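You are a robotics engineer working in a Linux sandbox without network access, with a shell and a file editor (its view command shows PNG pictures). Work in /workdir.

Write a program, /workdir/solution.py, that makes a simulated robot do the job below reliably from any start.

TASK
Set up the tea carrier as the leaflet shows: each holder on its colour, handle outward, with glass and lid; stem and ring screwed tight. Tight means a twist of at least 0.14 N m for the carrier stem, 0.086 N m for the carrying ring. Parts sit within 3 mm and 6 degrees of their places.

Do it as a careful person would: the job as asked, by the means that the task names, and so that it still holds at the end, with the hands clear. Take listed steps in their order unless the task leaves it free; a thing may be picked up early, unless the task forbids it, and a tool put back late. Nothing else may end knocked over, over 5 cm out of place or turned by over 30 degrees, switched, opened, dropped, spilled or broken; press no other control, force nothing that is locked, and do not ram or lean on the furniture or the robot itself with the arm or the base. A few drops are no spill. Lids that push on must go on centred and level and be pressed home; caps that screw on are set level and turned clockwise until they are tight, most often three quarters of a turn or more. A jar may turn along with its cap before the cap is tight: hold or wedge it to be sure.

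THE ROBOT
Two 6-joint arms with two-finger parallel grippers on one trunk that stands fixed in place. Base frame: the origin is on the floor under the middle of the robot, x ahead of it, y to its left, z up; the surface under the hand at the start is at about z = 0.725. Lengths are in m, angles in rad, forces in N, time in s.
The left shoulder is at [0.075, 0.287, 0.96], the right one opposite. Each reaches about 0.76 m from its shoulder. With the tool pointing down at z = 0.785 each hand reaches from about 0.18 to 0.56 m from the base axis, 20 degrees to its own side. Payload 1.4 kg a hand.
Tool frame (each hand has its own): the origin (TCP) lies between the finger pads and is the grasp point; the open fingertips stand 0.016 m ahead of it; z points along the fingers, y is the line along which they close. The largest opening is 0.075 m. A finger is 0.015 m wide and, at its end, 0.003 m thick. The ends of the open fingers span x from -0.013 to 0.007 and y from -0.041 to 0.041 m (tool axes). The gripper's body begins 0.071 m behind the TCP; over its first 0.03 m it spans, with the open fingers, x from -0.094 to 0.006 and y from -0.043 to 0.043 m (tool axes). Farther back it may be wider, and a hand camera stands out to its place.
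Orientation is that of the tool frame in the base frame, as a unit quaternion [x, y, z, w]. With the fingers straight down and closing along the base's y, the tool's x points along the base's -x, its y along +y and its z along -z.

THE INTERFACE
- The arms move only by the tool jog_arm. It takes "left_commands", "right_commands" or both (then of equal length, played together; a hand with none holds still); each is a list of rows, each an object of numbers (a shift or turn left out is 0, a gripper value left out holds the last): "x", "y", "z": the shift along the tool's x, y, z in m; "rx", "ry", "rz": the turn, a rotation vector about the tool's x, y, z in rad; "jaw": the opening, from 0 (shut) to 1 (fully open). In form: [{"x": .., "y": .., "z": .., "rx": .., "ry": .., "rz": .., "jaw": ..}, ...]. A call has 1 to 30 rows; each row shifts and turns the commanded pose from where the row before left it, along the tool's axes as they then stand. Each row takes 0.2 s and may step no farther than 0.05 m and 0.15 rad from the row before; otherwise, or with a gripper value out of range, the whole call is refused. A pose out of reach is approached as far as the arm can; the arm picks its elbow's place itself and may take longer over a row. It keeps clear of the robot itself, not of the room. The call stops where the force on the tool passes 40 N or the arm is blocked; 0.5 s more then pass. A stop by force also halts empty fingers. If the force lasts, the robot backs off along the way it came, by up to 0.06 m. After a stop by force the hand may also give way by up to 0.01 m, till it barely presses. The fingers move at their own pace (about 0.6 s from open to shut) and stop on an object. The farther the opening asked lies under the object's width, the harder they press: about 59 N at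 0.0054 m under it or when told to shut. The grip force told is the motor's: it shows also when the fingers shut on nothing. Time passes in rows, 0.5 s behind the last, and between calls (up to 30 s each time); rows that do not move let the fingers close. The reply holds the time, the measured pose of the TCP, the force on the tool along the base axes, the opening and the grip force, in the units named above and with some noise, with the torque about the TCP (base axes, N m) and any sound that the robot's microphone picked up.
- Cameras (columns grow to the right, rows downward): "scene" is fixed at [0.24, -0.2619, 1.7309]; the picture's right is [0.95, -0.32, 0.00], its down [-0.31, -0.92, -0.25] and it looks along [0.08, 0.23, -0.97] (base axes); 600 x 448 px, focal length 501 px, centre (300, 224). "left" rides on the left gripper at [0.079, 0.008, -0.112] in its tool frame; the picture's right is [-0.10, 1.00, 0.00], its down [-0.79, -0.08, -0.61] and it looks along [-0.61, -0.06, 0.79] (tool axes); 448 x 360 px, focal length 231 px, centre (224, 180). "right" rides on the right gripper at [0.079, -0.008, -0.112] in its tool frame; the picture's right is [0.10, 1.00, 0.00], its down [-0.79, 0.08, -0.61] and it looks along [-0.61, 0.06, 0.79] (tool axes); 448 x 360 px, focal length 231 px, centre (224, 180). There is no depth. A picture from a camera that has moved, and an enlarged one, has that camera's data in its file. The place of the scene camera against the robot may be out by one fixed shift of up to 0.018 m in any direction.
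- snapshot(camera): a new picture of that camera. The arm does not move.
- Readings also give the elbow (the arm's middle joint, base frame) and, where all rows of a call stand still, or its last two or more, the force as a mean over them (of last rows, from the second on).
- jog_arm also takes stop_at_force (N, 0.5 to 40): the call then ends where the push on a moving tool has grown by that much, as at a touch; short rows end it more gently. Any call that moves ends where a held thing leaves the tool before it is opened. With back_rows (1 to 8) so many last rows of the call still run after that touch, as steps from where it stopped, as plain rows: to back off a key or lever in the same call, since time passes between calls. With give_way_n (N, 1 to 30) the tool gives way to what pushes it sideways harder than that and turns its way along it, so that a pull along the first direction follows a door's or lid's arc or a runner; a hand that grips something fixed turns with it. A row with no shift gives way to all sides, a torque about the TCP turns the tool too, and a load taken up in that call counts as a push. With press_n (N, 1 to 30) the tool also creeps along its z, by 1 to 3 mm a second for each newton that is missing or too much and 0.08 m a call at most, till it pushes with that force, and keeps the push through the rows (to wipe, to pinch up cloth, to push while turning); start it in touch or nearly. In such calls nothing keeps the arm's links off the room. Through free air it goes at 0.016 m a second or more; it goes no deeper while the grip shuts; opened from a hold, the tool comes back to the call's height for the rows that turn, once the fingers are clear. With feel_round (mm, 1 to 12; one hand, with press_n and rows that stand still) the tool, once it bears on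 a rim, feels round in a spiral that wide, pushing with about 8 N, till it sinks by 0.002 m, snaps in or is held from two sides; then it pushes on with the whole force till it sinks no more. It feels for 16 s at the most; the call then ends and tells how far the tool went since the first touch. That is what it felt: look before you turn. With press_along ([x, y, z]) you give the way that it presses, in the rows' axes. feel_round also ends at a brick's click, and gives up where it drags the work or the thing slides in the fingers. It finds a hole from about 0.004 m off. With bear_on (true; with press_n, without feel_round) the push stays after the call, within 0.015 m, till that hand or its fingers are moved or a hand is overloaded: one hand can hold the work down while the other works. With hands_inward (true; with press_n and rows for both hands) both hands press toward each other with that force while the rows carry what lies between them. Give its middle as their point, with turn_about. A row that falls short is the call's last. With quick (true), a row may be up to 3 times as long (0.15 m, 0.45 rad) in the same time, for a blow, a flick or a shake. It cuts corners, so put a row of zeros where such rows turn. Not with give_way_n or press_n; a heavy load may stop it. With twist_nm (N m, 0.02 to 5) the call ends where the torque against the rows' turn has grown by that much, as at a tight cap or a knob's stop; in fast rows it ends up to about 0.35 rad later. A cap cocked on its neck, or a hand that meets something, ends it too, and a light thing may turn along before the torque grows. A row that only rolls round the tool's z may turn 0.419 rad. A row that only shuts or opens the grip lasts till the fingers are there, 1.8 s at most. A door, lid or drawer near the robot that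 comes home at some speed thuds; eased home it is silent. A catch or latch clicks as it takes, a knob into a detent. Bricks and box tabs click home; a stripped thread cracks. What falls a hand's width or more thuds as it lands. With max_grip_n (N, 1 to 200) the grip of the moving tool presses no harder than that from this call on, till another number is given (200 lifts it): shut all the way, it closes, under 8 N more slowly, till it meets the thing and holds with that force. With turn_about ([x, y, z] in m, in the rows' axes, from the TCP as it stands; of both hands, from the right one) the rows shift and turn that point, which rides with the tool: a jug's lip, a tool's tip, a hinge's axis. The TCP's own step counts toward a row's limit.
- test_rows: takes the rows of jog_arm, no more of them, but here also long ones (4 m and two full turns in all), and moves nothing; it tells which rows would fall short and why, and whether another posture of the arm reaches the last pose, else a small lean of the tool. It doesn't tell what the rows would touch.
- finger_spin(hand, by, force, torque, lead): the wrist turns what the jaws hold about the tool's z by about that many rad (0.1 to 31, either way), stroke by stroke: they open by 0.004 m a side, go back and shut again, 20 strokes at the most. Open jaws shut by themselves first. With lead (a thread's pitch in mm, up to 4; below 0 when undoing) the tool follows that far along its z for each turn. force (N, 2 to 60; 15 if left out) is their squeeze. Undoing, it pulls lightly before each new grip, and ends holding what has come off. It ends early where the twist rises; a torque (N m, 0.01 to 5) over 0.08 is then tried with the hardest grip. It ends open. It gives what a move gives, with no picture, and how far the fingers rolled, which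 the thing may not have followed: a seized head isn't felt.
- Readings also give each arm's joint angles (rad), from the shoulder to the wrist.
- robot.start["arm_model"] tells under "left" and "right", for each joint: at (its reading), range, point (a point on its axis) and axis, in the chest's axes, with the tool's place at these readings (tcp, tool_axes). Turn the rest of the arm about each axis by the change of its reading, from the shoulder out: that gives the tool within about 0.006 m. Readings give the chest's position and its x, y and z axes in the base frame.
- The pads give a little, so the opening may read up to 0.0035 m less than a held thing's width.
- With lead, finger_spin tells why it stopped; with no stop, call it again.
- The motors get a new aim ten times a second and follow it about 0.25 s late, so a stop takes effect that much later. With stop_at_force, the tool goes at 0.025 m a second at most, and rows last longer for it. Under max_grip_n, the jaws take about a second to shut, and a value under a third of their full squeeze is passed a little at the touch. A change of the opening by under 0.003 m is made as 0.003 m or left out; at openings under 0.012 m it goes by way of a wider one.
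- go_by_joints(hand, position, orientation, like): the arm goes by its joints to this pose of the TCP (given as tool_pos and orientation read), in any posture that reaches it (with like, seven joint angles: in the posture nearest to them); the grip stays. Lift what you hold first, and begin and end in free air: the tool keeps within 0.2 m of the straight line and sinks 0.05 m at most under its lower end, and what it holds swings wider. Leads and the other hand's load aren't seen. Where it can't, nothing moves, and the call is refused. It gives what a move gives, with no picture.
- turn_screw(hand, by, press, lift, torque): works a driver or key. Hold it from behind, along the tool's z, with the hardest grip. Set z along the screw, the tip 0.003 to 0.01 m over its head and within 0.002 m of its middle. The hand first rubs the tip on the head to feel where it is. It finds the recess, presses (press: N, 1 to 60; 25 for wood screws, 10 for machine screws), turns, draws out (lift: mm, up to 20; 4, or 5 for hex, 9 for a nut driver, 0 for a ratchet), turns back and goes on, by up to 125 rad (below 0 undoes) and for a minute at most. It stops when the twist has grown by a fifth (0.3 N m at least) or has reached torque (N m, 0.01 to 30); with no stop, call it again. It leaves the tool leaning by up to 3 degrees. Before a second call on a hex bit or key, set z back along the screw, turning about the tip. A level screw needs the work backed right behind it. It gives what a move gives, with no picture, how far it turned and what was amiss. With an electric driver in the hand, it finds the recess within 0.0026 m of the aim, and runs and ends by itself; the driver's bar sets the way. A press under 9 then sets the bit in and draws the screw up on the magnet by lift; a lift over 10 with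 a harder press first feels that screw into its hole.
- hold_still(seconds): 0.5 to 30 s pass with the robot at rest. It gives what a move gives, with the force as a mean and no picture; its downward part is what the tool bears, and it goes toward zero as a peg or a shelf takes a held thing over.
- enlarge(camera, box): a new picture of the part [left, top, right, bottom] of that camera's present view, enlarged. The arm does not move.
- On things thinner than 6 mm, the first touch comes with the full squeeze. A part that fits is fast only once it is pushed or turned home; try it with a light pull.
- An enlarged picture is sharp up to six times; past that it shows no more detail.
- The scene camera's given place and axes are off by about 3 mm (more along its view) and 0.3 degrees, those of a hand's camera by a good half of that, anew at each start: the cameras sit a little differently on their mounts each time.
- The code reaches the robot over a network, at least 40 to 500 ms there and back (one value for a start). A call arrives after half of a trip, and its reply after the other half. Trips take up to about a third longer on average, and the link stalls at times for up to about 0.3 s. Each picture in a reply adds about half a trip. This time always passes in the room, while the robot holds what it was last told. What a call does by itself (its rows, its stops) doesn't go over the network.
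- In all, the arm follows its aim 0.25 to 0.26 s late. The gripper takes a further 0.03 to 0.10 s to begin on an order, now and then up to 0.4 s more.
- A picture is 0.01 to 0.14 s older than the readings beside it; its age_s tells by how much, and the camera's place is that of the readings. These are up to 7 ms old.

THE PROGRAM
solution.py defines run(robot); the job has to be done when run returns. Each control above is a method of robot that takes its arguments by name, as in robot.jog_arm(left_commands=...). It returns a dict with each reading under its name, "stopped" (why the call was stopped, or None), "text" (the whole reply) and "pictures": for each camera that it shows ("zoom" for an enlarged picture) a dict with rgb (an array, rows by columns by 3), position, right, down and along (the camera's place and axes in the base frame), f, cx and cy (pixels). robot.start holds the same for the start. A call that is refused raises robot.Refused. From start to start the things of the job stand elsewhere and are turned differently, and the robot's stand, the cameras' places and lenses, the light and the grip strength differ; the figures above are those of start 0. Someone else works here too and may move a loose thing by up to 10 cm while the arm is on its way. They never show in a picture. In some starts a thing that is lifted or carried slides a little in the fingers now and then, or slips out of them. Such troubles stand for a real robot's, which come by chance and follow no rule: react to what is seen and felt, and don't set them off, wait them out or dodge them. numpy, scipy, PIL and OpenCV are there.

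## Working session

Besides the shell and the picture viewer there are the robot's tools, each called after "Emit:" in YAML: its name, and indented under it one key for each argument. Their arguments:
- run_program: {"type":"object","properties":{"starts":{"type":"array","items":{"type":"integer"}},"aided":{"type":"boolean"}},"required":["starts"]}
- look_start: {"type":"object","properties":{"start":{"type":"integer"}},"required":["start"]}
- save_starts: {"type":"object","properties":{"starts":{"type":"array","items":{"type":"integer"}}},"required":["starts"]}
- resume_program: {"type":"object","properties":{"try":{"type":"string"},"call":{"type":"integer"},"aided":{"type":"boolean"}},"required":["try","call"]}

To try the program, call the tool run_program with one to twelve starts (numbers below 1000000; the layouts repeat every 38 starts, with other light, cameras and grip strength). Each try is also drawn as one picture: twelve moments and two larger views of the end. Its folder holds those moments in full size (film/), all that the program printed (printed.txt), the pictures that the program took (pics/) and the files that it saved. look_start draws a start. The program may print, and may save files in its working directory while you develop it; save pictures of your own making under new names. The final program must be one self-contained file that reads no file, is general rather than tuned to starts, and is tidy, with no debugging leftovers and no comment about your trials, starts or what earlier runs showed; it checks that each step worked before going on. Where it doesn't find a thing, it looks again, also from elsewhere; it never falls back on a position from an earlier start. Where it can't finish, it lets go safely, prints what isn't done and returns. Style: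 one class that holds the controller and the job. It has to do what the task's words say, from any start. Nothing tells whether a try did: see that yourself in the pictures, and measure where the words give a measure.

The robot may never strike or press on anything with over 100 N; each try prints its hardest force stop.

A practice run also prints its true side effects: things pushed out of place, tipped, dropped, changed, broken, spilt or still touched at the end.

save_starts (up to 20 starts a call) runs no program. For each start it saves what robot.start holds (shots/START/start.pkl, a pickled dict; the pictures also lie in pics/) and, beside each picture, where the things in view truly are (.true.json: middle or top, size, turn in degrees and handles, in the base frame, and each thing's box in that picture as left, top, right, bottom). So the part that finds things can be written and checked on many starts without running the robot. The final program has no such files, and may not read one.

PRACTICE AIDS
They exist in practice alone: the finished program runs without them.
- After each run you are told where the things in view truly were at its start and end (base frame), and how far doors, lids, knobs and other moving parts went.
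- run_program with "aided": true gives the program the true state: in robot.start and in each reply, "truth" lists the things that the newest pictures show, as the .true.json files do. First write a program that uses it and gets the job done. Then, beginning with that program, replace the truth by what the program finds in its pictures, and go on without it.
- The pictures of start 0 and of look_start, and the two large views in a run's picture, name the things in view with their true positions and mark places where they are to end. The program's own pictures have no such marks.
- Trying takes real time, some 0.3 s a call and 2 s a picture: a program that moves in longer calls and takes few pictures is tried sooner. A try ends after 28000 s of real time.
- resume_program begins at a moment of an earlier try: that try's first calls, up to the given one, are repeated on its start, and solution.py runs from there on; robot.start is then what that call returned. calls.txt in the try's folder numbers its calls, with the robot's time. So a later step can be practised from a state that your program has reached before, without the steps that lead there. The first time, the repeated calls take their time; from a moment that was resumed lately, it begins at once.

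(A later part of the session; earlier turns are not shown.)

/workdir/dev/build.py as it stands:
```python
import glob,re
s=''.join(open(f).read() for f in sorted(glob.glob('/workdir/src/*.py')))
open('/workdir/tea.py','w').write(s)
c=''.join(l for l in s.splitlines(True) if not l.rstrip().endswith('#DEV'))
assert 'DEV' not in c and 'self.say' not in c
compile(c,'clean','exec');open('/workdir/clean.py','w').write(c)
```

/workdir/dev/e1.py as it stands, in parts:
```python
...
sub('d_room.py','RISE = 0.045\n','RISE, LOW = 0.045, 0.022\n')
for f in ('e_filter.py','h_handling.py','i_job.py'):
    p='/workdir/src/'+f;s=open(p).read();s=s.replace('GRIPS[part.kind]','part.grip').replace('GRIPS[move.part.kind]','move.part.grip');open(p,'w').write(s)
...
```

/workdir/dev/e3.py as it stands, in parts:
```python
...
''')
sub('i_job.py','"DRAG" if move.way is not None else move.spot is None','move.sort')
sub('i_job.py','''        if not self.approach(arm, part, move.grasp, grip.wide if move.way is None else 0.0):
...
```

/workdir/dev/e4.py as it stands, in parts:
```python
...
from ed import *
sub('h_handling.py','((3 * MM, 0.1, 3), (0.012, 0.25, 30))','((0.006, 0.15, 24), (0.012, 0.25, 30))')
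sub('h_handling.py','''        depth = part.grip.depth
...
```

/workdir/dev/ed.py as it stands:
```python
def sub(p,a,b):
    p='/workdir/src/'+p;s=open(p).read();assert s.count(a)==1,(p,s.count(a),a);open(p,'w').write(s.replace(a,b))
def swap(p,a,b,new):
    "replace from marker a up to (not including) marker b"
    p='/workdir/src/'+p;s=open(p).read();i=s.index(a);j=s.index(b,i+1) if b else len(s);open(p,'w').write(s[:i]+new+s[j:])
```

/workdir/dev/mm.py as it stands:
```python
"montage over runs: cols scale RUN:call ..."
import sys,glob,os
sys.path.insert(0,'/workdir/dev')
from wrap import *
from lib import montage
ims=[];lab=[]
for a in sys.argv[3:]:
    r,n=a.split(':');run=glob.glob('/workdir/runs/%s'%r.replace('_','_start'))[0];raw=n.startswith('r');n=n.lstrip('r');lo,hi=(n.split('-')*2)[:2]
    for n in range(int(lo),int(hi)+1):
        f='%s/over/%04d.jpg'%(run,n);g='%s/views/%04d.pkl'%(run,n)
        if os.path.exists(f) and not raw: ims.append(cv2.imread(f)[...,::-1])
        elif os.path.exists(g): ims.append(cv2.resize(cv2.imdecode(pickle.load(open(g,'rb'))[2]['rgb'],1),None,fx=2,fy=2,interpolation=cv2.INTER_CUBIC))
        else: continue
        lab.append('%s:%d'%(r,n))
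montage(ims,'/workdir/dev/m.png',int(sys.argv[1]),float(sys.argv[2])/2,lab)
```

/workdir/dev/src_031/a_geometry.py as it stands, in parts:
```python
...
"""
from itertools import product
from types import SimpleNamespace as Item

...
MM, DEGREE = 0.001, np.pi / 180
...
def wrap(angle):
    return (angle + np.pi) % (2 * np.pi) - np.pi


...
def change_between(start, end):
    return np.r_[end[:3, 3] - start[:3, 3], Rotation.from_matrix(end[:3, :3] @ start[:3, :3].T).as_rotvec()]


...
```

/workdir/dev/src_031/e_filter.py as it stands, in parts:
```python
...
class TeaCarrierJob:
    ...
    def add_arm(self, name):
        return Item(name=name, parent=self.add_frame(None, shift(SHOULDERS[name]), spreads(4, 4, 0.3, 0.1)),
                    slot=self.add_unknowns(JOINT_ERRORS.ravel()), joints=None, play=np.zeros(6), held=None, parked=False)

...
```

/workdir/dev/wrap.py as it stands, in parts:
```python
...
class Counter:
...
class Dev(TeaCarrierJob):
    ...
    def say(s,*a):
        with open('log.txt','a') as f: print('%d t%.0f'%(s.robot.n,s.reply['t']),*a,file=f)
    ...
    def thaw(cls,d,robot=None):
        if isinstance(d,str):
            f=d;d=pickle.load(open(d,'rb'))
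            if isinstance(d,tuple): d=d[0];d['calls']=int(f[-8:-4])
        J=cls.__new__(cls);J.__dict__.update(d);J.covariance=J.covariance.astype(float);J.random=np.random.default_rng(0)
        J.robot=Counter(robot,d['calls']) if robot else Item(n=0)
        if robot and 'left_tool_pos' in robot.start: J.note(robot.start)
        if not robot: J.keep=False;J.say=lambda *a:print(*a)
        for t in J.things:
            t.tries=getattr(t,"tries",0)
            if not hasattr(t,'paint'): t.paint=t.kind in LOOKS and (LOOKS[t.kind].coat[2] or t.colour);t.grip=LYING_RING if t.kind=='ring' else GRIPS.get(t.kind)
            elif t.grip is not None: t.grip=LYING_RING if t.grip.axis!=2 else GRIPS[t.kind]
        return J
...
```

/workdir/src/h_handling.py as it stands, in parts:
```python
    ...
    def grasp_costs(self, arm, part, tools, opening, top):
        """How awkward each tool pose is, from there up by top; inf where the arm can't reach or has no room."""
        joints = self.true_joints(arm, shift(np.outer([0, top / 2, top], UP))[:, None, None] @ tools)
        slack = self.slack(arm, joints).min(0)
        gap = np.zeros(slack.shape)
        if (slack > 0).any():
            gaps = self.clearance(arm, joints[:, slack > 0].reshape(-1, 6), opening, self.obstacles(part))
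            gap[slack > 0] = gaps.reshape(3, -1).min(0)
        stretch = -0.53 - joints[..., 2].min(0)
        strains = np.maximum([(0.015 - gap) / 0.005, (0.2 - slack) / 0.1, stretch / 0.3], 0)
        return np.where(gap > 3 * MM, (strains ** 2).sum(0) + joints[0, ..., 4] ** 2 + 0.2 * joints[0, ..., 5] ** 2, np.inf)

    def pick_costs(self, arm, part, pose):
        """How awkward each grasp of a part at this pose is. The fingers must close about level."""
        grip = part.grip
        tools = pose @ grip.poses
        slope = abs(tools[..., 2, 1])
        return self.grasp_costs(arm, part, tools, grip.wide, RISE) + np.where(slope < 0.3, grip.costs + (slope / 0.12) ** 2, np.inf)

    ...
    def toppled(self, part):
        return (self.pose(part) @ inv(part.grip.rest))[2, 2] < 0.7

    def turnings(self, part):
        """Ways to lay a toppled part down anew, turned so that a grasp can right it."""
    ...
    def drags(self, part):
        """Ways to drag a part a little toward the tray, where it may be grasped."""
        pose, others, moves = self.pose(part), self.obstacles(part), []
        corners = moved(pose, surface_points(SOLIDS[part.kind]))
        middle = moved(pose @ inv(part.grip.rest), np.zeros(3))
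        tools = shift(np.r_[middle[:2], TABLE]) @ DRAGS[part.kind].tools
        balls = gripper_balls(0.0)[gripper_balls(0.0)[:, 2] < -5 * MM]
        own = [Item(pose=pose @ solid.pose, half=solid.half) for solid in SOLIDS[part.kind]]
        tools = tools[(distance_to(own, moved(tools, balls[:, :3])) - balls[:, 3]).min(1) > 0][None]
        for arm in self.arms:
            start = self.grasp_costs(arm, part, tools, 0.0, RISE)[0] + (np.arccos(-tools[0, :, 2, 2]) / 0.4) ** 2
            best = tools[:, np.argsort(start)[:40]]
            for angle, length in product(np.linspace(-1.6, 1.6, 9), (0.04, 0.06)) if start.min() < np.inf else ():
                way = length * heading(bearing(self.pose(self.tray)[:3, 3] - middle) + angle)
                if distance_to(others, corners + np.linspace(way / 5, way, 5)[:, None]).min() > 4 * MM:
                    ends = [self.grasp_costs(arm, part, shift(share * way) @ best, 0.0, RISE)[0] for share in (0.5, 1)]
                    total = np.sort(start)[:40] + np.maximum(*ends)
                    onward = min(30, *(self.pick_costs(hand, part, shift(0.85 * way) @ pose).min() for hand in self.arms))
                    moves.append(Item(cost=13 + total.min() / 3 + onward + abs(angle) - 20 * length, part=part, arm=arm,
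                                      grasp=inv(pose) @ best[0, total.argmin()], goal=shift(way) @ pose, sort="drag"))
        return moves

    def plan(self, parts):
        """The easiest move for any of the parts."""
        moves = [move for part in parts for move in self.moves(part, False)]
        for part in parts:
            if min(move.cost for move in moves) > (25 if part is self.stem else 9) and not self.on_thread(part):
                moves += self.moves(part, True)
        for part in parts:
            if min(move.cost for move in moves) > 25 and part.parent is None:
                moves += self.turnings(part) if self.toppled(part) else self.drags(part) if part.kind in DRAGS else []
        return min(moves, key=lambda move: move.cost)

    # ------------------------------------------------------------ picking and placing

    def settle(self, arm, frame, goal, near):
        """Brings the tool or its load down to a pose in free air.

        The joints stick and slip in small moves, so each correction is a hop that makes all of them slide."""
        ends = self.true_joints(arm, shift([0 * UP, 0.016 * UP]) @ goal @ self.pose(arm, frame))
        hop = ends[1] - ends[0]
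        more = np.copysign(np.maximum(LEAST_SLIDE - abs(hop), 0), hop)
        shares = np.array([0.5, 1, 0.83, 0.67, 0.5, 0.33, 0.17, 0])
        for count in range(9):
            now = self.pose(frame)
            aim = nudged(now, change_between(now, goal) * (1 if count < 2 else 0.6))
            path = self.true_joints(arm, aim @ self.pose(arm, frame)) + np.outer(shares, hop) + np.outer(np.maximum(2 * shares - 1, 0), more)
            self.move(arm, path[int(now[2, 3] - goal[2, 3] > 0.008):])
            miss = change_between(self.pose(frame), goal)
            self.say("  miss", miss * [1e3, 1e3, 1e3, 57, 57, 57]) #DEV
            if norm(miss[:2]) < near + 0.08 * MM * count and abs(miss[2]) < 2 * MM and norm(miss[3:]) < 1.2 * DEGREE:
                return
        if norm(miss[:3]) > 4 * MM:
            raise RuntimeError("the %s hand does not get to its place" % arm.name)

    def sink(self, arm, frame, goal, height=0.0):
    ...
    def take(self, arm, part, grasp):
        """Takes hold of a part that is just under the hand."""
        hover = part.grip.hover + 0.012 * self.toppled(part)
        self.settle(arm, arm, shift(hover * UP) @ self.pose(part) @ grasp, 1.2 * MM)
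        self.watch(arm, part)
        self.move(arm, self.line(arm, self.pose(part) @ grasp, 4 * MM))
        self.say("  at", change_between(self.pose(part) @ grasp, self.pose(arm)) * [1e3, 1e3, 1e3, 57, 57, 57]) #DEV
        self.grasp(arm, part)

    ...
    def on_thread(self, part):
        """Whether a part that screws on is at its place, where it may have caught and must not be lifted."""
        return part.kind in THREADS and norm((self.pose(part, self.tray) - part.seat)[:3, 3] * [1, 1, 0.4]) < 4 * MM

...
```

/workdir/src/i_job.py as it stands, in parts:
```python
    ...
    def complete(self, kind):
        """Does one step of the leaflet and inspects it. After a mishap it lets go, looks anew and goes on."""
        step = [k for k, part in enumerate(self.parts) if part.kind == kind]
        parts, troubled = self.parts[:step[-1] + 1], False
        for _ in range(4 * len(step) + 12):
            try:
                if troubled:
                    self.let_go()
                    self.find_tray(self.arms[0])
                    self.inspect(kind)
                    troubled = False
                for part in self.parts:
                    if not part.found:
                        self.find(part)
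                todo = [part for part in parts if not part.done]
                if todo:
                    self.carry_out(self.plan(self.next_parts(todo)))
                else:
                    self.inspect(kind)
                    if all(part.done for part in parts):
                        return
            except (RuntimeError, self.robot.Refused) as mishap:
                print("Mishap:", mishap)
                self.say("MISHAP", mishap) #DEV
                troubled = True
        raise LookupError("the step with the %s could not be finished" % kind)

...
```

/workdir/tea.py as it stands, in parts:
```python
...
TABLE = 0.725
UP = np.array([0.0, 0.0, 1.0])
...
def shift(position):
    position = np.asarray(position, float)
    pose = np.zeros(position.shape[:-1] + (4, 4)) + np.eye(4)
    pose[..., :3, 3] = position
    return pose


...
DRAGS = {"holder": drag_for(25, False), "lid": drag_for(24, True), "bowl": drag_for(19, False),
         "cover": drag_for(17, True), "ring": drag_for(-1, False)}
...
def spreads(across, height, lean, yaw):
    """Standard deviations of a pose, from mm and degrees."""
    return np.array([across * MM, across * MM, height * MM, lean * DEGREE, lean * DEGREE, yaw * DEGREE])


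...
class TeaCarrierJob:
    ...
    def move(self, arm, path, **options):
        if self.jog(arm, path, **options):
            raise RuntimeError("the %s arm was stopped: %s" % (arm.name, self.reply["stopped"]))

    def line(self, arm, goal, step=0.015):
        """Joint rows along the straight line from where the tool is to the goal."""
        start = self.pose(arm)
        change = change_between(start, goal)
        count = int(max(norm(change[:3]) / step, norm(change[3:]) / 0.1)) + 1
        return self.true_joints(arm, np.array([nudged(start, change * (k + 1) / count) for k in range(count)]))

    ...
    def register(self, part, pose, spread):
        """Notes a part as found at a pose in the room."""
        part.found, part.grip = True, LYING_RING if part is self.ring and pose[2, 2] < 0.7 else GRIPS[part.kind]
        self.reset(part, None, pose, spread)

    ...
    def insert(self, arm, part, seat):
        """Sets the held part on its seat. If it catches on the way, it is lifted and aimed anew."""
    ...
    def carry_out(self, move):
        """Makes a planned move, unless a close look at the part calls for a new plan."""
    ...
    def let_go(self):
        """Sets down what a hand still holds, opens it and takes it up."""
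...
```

View /workdir/dev/m.png

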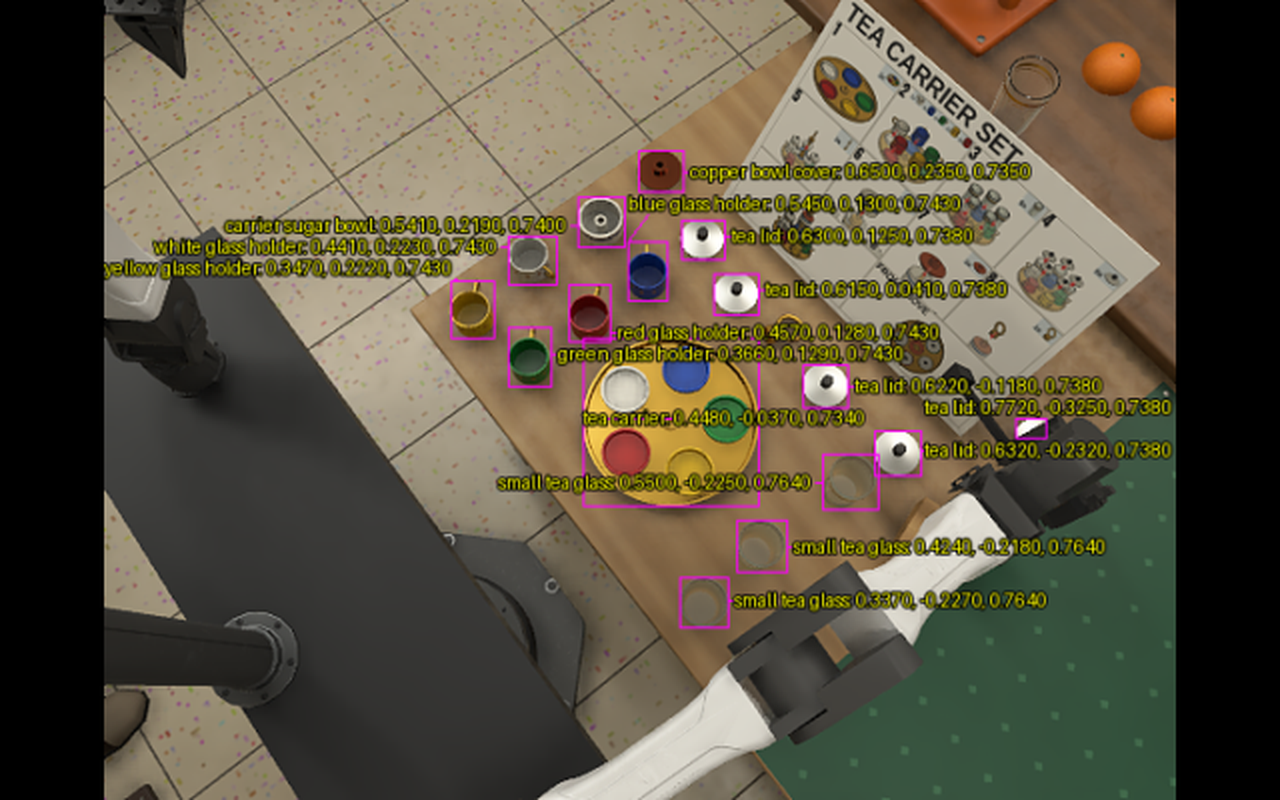

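```bash
cd /workdir; grep " stem (" runs/033_start26/log.txt runs/033_start64/log.txt; python - <<'E'
import sys,glob;sys.path.insert(0,'/workdir/dev')
from wrap import *
for f in sorted(glob.glob('/workdir/runs/03[0-3]*/cp_holder.pkl')):
    J=Dev.thaw(f);m=[(p.kind,round(p.merit,2)) for p in J.parts if not p.found]
    if m or not J.leaflet.found: print(f[14:26],m,J.block.found,J.leaflet.found)
E
```

```text
runs/033_start26/log.txt:90 t154 stem (501, 283) 0.367221 0.44639719861063787
runs/033_start26/log.txt:90 t154 stem (489, 607) 0.29187757 0.11782385253538036
runs/033_start64/log.txt:90 t152 stem (500, 284) 0.40910396 0.5206024782006521
030_start56/ [('ring', np.float64(0.37))] True True
031_start45/ [('stem', np.float64(0.45))] True True
031_start52/ [('stem', np.float64(0.5))] True True
031_start55/ [('stem', np.float64(0.5))] True True
032_start26/ [('ring', np.float64(0.46))] True True
032_start90/ [('stem', np.float64(0.49))] True True
033_start26/ [('stem', np.float64(0.45)), ('ring', np.float64(0.48))] True True
033_start95/ [('stem', np.float64(0.48))] True True
```

```bash
cd /workdir; python - <<'E'
import glob,re,numpy as np,collections
D=collections.defaultdict(list);N=[]
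for f in glob.glob('runs/03[0-2]*/log.txt'):
    k=0
    for l in open(f):
        if ' miss [' in l:
            v=np.array(l.split('[')[1].split(']')[0].split(),float);D[k].append((np.linalg.norm(v[:3]),f,l.split()[0]));k+=1
        else:
            if k: N.append(k)
            k=0
for k in D: s=sorted(D[k]);print(k,len(s),'median %.1f'%s[len(s)//2][0],[(round(a,1),b[5:16],c) for a,b,c in s[-2:]])
E
```

```text
0 1888 median 1.8 [(np.float64(10.8), '031_start43', '475'), (np.float64(11.7), '030_start49', '779')]
1 1227 median 1.2 [(np.float64(5.7), '032_start23', '192'), (np.float64(7.6), '030_start53', '337')]
2 506 median 1.1 [(np.float64(5.0), '031_start39', '344'), (np.float64(5.8), '030_start49', '528')]
3 236 median 1.0 [(np.float64(4.9), '030_start53', '339'), (np.float64(5.8), '030_start49', '782')]
4 110 median 1.0 [(np.float64(3.0), '031_start39', '235'), (np.float64(3.0), '030_start48', '323')]
5 45 median 1.1 [(np.float64(4.5), '030_start53', '341'), (np.float64(4.9), '030_start49', '784')]
6 22 median 1.1 [(np.float64(3.6), '030_start49', '279'), (np.float64(4.3), '030_start53', '342')]
7 6 median 2.0 [(np.float64(2.7), '030_start49', '280'), (np.float64(5.4), '030_start53', '343')]
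8 2 median 3.5 [(np.float64(0.6), '030_start49', '281'), (np.float64(3.5), '030_start53', '344')]
```

```bash
cd /workdir; awk '$1>=733 && $1<=775' runs/032_start25/log.txt | grep -v " (.*, .*) " | sed 's/  */ /g' | cut -c1-170; python dev/mm.py 4 0.7 032_25:737-741 032_25:760-770
```

```text
735 t1581 follow 735 [120, 155, 76, 111, 0] 0.1s ring:0.55 [-2. 0.7 0.7]
737 t1585 miss [ 3.46 1.24 6.83 0.27 -1.07 -0.2 ]
738 t1587 miss [-1.87 0.16 -2.53 -0.22 0.38 0.2 ]
739 t1590 miss [ 1.22 0.39 0.45 -0.1 -0.45 0.1 ]
740 t1590 follow 740 [147, 157, 0, 155, 55] 0.1s ring:0.52 [1.9 2.1 0.7]
741 t1593 at [ 5.87 0.4 7.64 0.15 -1.54 -0.3 ]
742 t1596 opening 0.0 23.5
743 t1597 MISHAP the fingers missed the ring
748 t1613 follow 748 [512, 512, 514, 513, 514, 514, 512, 511, 512, 515, 514, 513, 513, 512] 0.8s tray:0.72 [-0.5 -0.1 -0.1]
752 t1629 follow 752 [1002, 1002] 0.5s tray:0.70 [-0.1 -0. 0. ] holder:0.44 [-0.1 -0. 0. ] holder:0.43 [-0.1 -0. -0. ] holder:0.58 [-0.1 -0. -0. ] glass:0.38 [-0.1 -0. 0.
754 t1633 follow 754 [845, 846] 0.5s tray:0.70 [-0.1 -0. -0.1] holder:0.45 [-0.1 -0. -0.1] holder:0.41 [-0.1 -0. -0.1] holder:0.45 [-0.1 -0. -0.1] holder:0.38 [-0.1 -0. -
756 t1638 follow 756 [917, 917] 0.5s tray:0.69 [-0.3 -0.3 -0.2] holder:0.55 [-0.3 -0.3 -0.2] holder:0.40 [-0.3 -0.3 -0.2] holder:0.42 [-0.3 -0.3 -0.3] holder:0.56 [-0.2 -
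764 t1656 SOUGHT ring True 0.67 [ 565.3 -368.2 738.5] [ 7.2 137.4 110.1]
764 t1656 PLAN ring right 4.765175978682408 seat 14.999999999999996
767 t1662 follow 767 [118, 156, 93, 0, 71] 0.1s ring:0.56 [-1.9 0.8 1. ]
769 t1666 miss [-3.81 1.59 -7.2 0.28 0.84 -0.46]
770 t1668 miss [-0.67 -0.85 -0.32 0.01 -0.13 -0.17]
771 t1668 follow 771 [152, 157, 0, 145, 157] 0.1s ring:0.55 [-0.4 0.3 -0.1]
772 t1671 at [-1.03 0.46 0.18 0.01 0.11 -0.07]
773 t1673 opening 0.0368 23.9
775 t1675 follow 775 [141, 143, 0, 52, 45, 0, 73, 67, 0, 0, 62, 87, 0, 141, 0, 77, 57, 85, 0, 136, 146, 60, 0, 53, 123, 124] 0.8s ring:0.58 [ 0.2 -0.5 -0.1]
775 t1675 low [ 22 22 22 22 22 35 22 22 22 22 22 35 48 74 87 113 139 152 152] [ 0 -2 -4 -4 -4 -4 -4 -4 -4 -2 0 0 2 2 2 2 2 2 0] 19
```

View /workdir/dev/m.png

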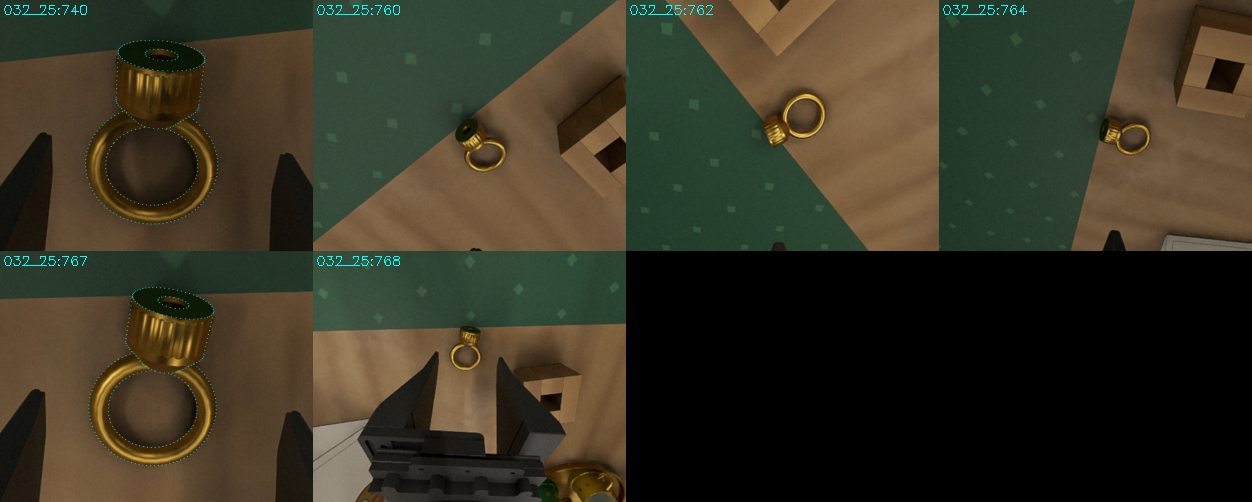

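```bash
cd /workdir; python - <<'E'
import glob,re,numpy as np,collections
for key in (' at [',' back ['):
  D=[]
  for f in glob.glob('runs/032*/log.txt' if 'back' in key else 'runs/03[0-2]*/log.txt'):
    for l in open(f):
        if key in l:
            v=np.array(l.split('[')[-1].split(']')[0].split(),float);D.append((round(np.linalg.norm(v[:3]),1),v[:3].tolist(),f[5:16],l.split()[0]))
  D.sort();a=np.array([d[0] for d in D]);print(key,len(D),np.percentile(a,[50,90,97,99]));[print('  ',d) for d in D[-7:]]
E
grep -c EMPTY runs/032*/log.txt | tr '\n' ' '
```

```text
 at [ 639 [1.4   2.62  3.4   4.086]
   (np.float64(4.2), [2.38, -2.26, 2.56], '030_start42', '473')
   (np.float64(4.3), [-1.53, -0.95, -3.86], '031_start41', '356')
   (np.float64(4.3), [-1.51, 1.61, -3.69], '031_start54', '419')
   (np.float64(4.5), [-2.61, 0.77, -3.61], '031_start45', '782')
   (np.float64(5.1), [0.44, 0.29, 5.08], '032_start20', '563')
   (np.float64(6.2), [2.8, -1.14, 5.38], '031_start39', '573')
   (np.float64(9.6), [5.87, 0.4, 7.64], '032_start25', '741')
 back [ 232 [1.1   2.19  3.2   3.869]
   (np.float64(3.2), [-0.29, 0.92, 3.01], '032_start20', '875')
   (np.float64(3.4), [-1.23, 1.58, -2.78], '032_start20', '588')
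   (np.float64(3.7), [3.19, 1.03, 1.54], '032_start78', '858')
   (np.float64(3.8), [3.16, -0.46, 2.04], '032_start23', '742')
   (np.float64(3.9), [0.48, 0.34, 3.9], '032_start90', '1053')
   (np.float64(4.1), [-1.98, -1.2, 3.37], '032_start90', '1032')
   (np.float64(5.2), [-1.64, -0.87, -4.81], '032_start24', '609')
runs/032_start20/log.txt:0 runs/032_start21/log.txt:0 runs/032_start22/log.txt:0 runs/032_start23/log.txt:0 runs/032_start24/log.txt:0 runs/032_start25/log.txt:0 runs/032_start26/log.txt:0 runs/032_start27/log.txt:0 runs/032_start78/log.txt:0 runs/032_start90/log.txt:0 
```

```bash
cd /workdir; cat > /tmp/e.py <<'E'
import sys;sys.path.insert(0,'/workdir/dev')
from ed import *
sub('h_handling.py','''        self.move(arm, self.line(arm, self.pose(part) @ grasp, 4 * MM))
        self.say("  at", change_between(self.pose(part) @ grasp, self.pose(arm)) * [1e3, 1e3, 1e3, 57, 57, 57]) #DEV
''','''        for _ in range(2):
            self.move(arm, self.line(arm, self.pose(part) @ grasp, 4 * MM))
            self.say("  at", change_between(self.pose(part) @ grasp, self.pose(arm)) * [1e3, 1e3, 1e3, 57, 57, 57]) #DEV
            if norm((self.pose(part) @ grasp - self.pose(arm))[:3, 3]) < 4.7 * MM:
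                break
''')
sub('h_handling.py','''                return
        if norm(miss[:3]) > 4 * MM:
''','''                return
            if count and norm(miss[:3]) > 0.012:
                break
        if norm(miss[:3]) > 4 * MM:
''')
sub('h_handling.py','''        """How awkward each tool pose is, from there up by top; inf where the arm can't reach or has no room."""
''','''        """How awkward each tool pose is, from there up by top; inf where the arm can't reach or has no room.

        Poses like those in which something has gone wrong before count as awkward, too."""
''')
sub('h_handling.py','''        return np.where(gap > 3 * MM, (strains ** 2).sum(0) + joints[0, ..., 4] ** 2 + 0.2 * joints[0, ..., 5] ** 2, np.inf)
''','''        costs = (strains ** 2).sum(0) + joints[0, ..., 4] ** 2 + 0.2 * joints[0, ..., 5] ** 2
        costs += sum(4 * np.exp(-norm((tools - snag) * [3, 3, 3, 12], axis=(-2, -1)) ** 2) for snag in arm.snags)
        return np.where(gap > 3 * MM, costs, np.inf)
''')
sub('e_filter.py','''joints=None, play=np.zeros(6), held=None, parked=False)''','''joints=None, play=np.zeros(6), held=None, parked=False, snags=[])''')
sub('i_job.py','''                troubled = True
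        raise''','''                for arm in self.arms:
                    arm.snags.append(self.pose(arm))
                troubled = True
        raise''')
swap('h_handling.py','    def plan(self, parts):','    # ------------------------------------------------------------ picking','''    def shifts(self, part):
        """Ways to change how a part lies that no grasp takes to its seat."""
        return self.turnings(part) if self.toppled(part) else self.drags(part) if part.kind in DRAGS else []

    def clearings(self, part):
        """Ways to set aside a neighbour that keeps the hands from a part."""
        pose, moves = self.pose(part), []
        for other in self.parts:
            if other is not part and other.parent is None and norm((self.pose(other) - pose)[:2, 3]) < 0.25:
                other.found = False
                costs = [self.pick_costs(arm, part, pose).min() for arm in self.arms] + [move.cost for move in self.shifts(part)]
                other.found = True
                if min(costs) < np.inf:
                    moves += [move for move in self.moves(other, True) if norm((move.goal - pose)[:2, 3]) > 0.2]
        return moves

    def plan(self, parts):
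        """The easiest move for any of the parts. Each roundabout way is only sought while the best is costly."""
        moves = [move for part in parts for move in self.moves(part, False)]
        for ways, bearable in ((partial(self.moves, relayed=True), 9), (self.shifts, 25), (self.clearings, 200)):
            for part in parts:
                if min(move.cost for move in moves) > max(bearable, 25 * (part is self.stem)) and not self.on_thread(part):
                    moves += ways(part)
        return min(moves, key=lambda move: move.cost)

''')
sub('a_geometry.py','from itertools import product\n','from functools import partial\nfrom itertools import product\n')
s=open('/workdir/dev/wrap.py').read()
s=s.replace("        for t in J.things:\n","        for a in J.arms: a.snags=getattr(a,'snags',[])\n        for t in J.things:\n");open('/workdir/dev/wrap.py','w').write(s)
E
python /tmp/e.py; sed -n '/def moves/,/def toppled/p' src/h_handling.py | head -5; grep -n "parent is None" src/*.py | cut -c1-170
```

```text
    def moves(self, part, relayed):
        """Ways to move a part on: straight to its seat, or else to free spots from which a grasp leads there."""
        grip, pose, moves = part.grip, self.pose(part), []
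        picks = [self.pick_costs(arm, part, pose) for arm in self.arms]
        seats = [self.seat_costs(arm, part) for arm in self.arms]
src/h_handling.py:117:            if other is not part and other.parent is None and norm((self.pose(other) - pose)[:2, 3]) < 0.25:
src/h_handling.py:184:            if part.found and part.parent is None and part is not self.stem and norm((pose - self.pose(arm))[:2, 3]) < 0.2:
```

```bash
cd /workdir; python dev/build.py; cat > dev/t40.py <<'E'
import sys,glob;sys.path.insert(0,'/workdir/dev')
from wrap import *
for f,k,at in (('032_start26/views/0509.pkl',14,None),('032_start26/views/0509.pkl',14,(.80,-.305,TABLE)),('032_start26/views/0509.pkl',14,(.675,-.31,TABLE)),('031_start41/cp_ring.pkl',18,None),('031_start41/cp_stem.pkl',15,None)):
    J=Dev.thaw('/workdir/runs/'+f);p=J.parts[k]
    if at: J.register(p,shift(at),spreads(1,1,1,1))
    t=time.time();m=J.plan([p]);p=m.part;T=J.pose(p)@m.grasp
    print(f,'%.1fs'%(time.time()-t),p.name,m.sort,m.arm.name,round(m.cost,1),J.pose(p)[:2,3]*1e3,m.goal[:2,3]*1e3,'z',T[:3,2],'x',T[:3,0])
m.arm.snags.append(T);m=J.plan([p]);T=J.pose(p)@m.grasp;print(m.cost,m.arm.name,T[:3,2],T[:3,0])
E
python dev/t40.py
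```

```text
032_start26/views/0509.pkl 17.3s lid for the white place drag right 25.1 [ 776. -309.] [ 736.17 -312.71] z [ 0.76 -0.07 -0.64] x [-0.09 -1.   -0.  ]
032_start26/views/0509.pkl 26.7s stem relay right 4.8 [ 602.53 -316.  ] [ 450. -300.] z [ 0.46  0.   -0.89] x [-0.89  0.   -0.46]
032_start26/views/0509.pkl 16.8s lid for the white place drag right 20.3 [ 675. -310.] [ 679.77 -270.29] z [ 0.59 -0.49 -0.64] x [-0.64 -0.77 -0.  ]
031_start41/cp_ring.pkl 15.0s ring drag right 19.5 [ 721.95 -338.93] [ 683.   -384.57] z [ 0.66 -0.24 -0.71] x [-0.04  0.93 -0.35]
031_start41/cp_stem.pkl 1.1s stem seat right 0.3 [ 557.53 -324.  ] [0. 0.] z [ 0.3   0.   -0.95] x [-0.95  0.   -0.3 ]
0.40277181487135705 right [ 0.27 -0.13 -0.96] [-0.82  0.48 -0.3 ]
```

```bash
cd /workdir; cat > /tmp/e.py <<'E'
import sys;sys.path.insert(0,'/workdir/dev')
from ed import *
swap('h_handling.py','    def clearings(self, part):','    def plan(self','''    def frees(self, part, other, pose):
        """Whether a hand would get at the part if another one stood at that pose."""
        pose, other.pose = other.pose, pose
        costs = [self.pick_costs(arm, part, self.pose(part)).min() for arm in self.arms] + [move.cost for move in self.shifts(part)]
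        other.pose = pose
        return min(costs) < np.inf

    def clearings(self, part):
        """A way, if there is one, to set aside another part that keeps the hands from this one."""
        for other in self.parts:
            if other is not part and other.parent is None and self.frees(part, other, shift(-UP)):
                for move in sorted(self.moves(other, True), key=lambda move: move.cost):
                    if move.cost < 50 and self.frees(part, other, move.goal):
                        return [move]
        return []

''')
E
python /tmp/e.py; python dev/build.py; python dev/t40.py
```

```text
032_start26/views/0509.pkl 17.5s lid for the white place drag right 25.1 [ 776. -309.] [ 736.17 -312.71] z [ 0.76 -0.07 -0.64] x [-0.09 -1.   -0.  ]
032_start26/views/0509.pkl 27.8s stem relay right 4.8 [ 602.53 -316.  ] [ 450. -300.] z [ 0.46  0.   -0.89] x [-0.89  0.   -0.46]
032_start26/views/0509.pkl 18.8s lid for the white place drag right 20.3 [ 675. -310.] [ 679.77 -270.29] z [ 0.59 -0.49 -0.64] x [-0.64 -0.77 -0.  ]
031_start41/cp_ring.pkl 15.6s ring drag right 19.5 [ 721.95 -338.93] [ 683.   -384.57] z [ 0.66 -0.24 -0.71] x [-0.04  0.93 -0.35]
031_start41/cp_stem.pkl 1.2s stem seat right 0.3 [ 557.53 -324.  ] [0. 0.] z [ 0.3   0.   -0.95] x [-0.95  0.   -0.3 ]
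0.40277181487135705 right [ 0.27 -0.13 -0.96] [-0.82  0.48 -0.3 ]
```

```bash
cd /workdir; cat > /tmp/e.py <<'E'
import sys;sys.path.insert(0,'/workdir/dev')
from ed import *
swap('h_handling.py','    def frees(self, part','    def plan(self','''    def reachable(self, part):
        costs = [self.pick_costs(arm, part, self.pose(part)).min() for arm in self.arms]
        return min(costs) < np.inf or any(move.cost < np.inf for move in self.shifts(part))

    def frees(self, part, other, pose):
        """Whether a hand would get at the part if another one stood at that pose."""
        pose, other.pose = other.pose, pose
        freed, other.pose = self.reachable(part), pose
        return freed

    def clearings(self, part):
        """A way, if there is one, to set aside another part that keeps the hands from this one."""
        for other in () if self.reachable(part) else self.parts:
            if other is not part and other.parent is None and self.frees(part, other, shift(-UP)):
                for move in sorted(self.moves(other, True), key=lambda move: move.cost):
                    if move.cost < 50 and self.frees(part, other, move.goal):
                        return [move]
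        return []

''')
E
python /tmp/e.py; python dev/build.py; python dev/t40.py | head -2; cat > solution.py <<'E'
import sys
sys.path.insert(0,'/workdir/dev')
from wrap import *
class Forced(Dev):
    def complete(J,kind):
        if kind=='lid' and J.pose(J.tray)[1,3]<-.09:
            try: J.say('FORCED');J.carry_out(min(J.moves(J.stem,True),key=lambda m:m.cost))
            except RuntimeError as e: J.say('MISHAP forced',e);J.let_go()
        super().complete(kind)
def run(robot):
    J=Forced(Counter(robot));t0=time.time()
    try: J.run()
    except Exception: J.say(traceback.format_exc());print(traceback.format_exc()[-400:])
E
rm -rf runs/02[0-9]*/views runs/02[0-9]*/over
```

```text
032_start26/views/0509.pkl 17.5s lid for the white place drag right 25.1 [ 776. -309.] [ 736.17 -312.71] z [ 0.76 -0.07 -0.64] x [-0.09 -1.   -0.  ]
032_start26/views/0509.pkl 28.6s stem relay right 4.8 [ 602.53 -316.  ] [ 450. -300.] z [ 0.46  0.   -0.89] x [-0.89  0.   -0.46]
```

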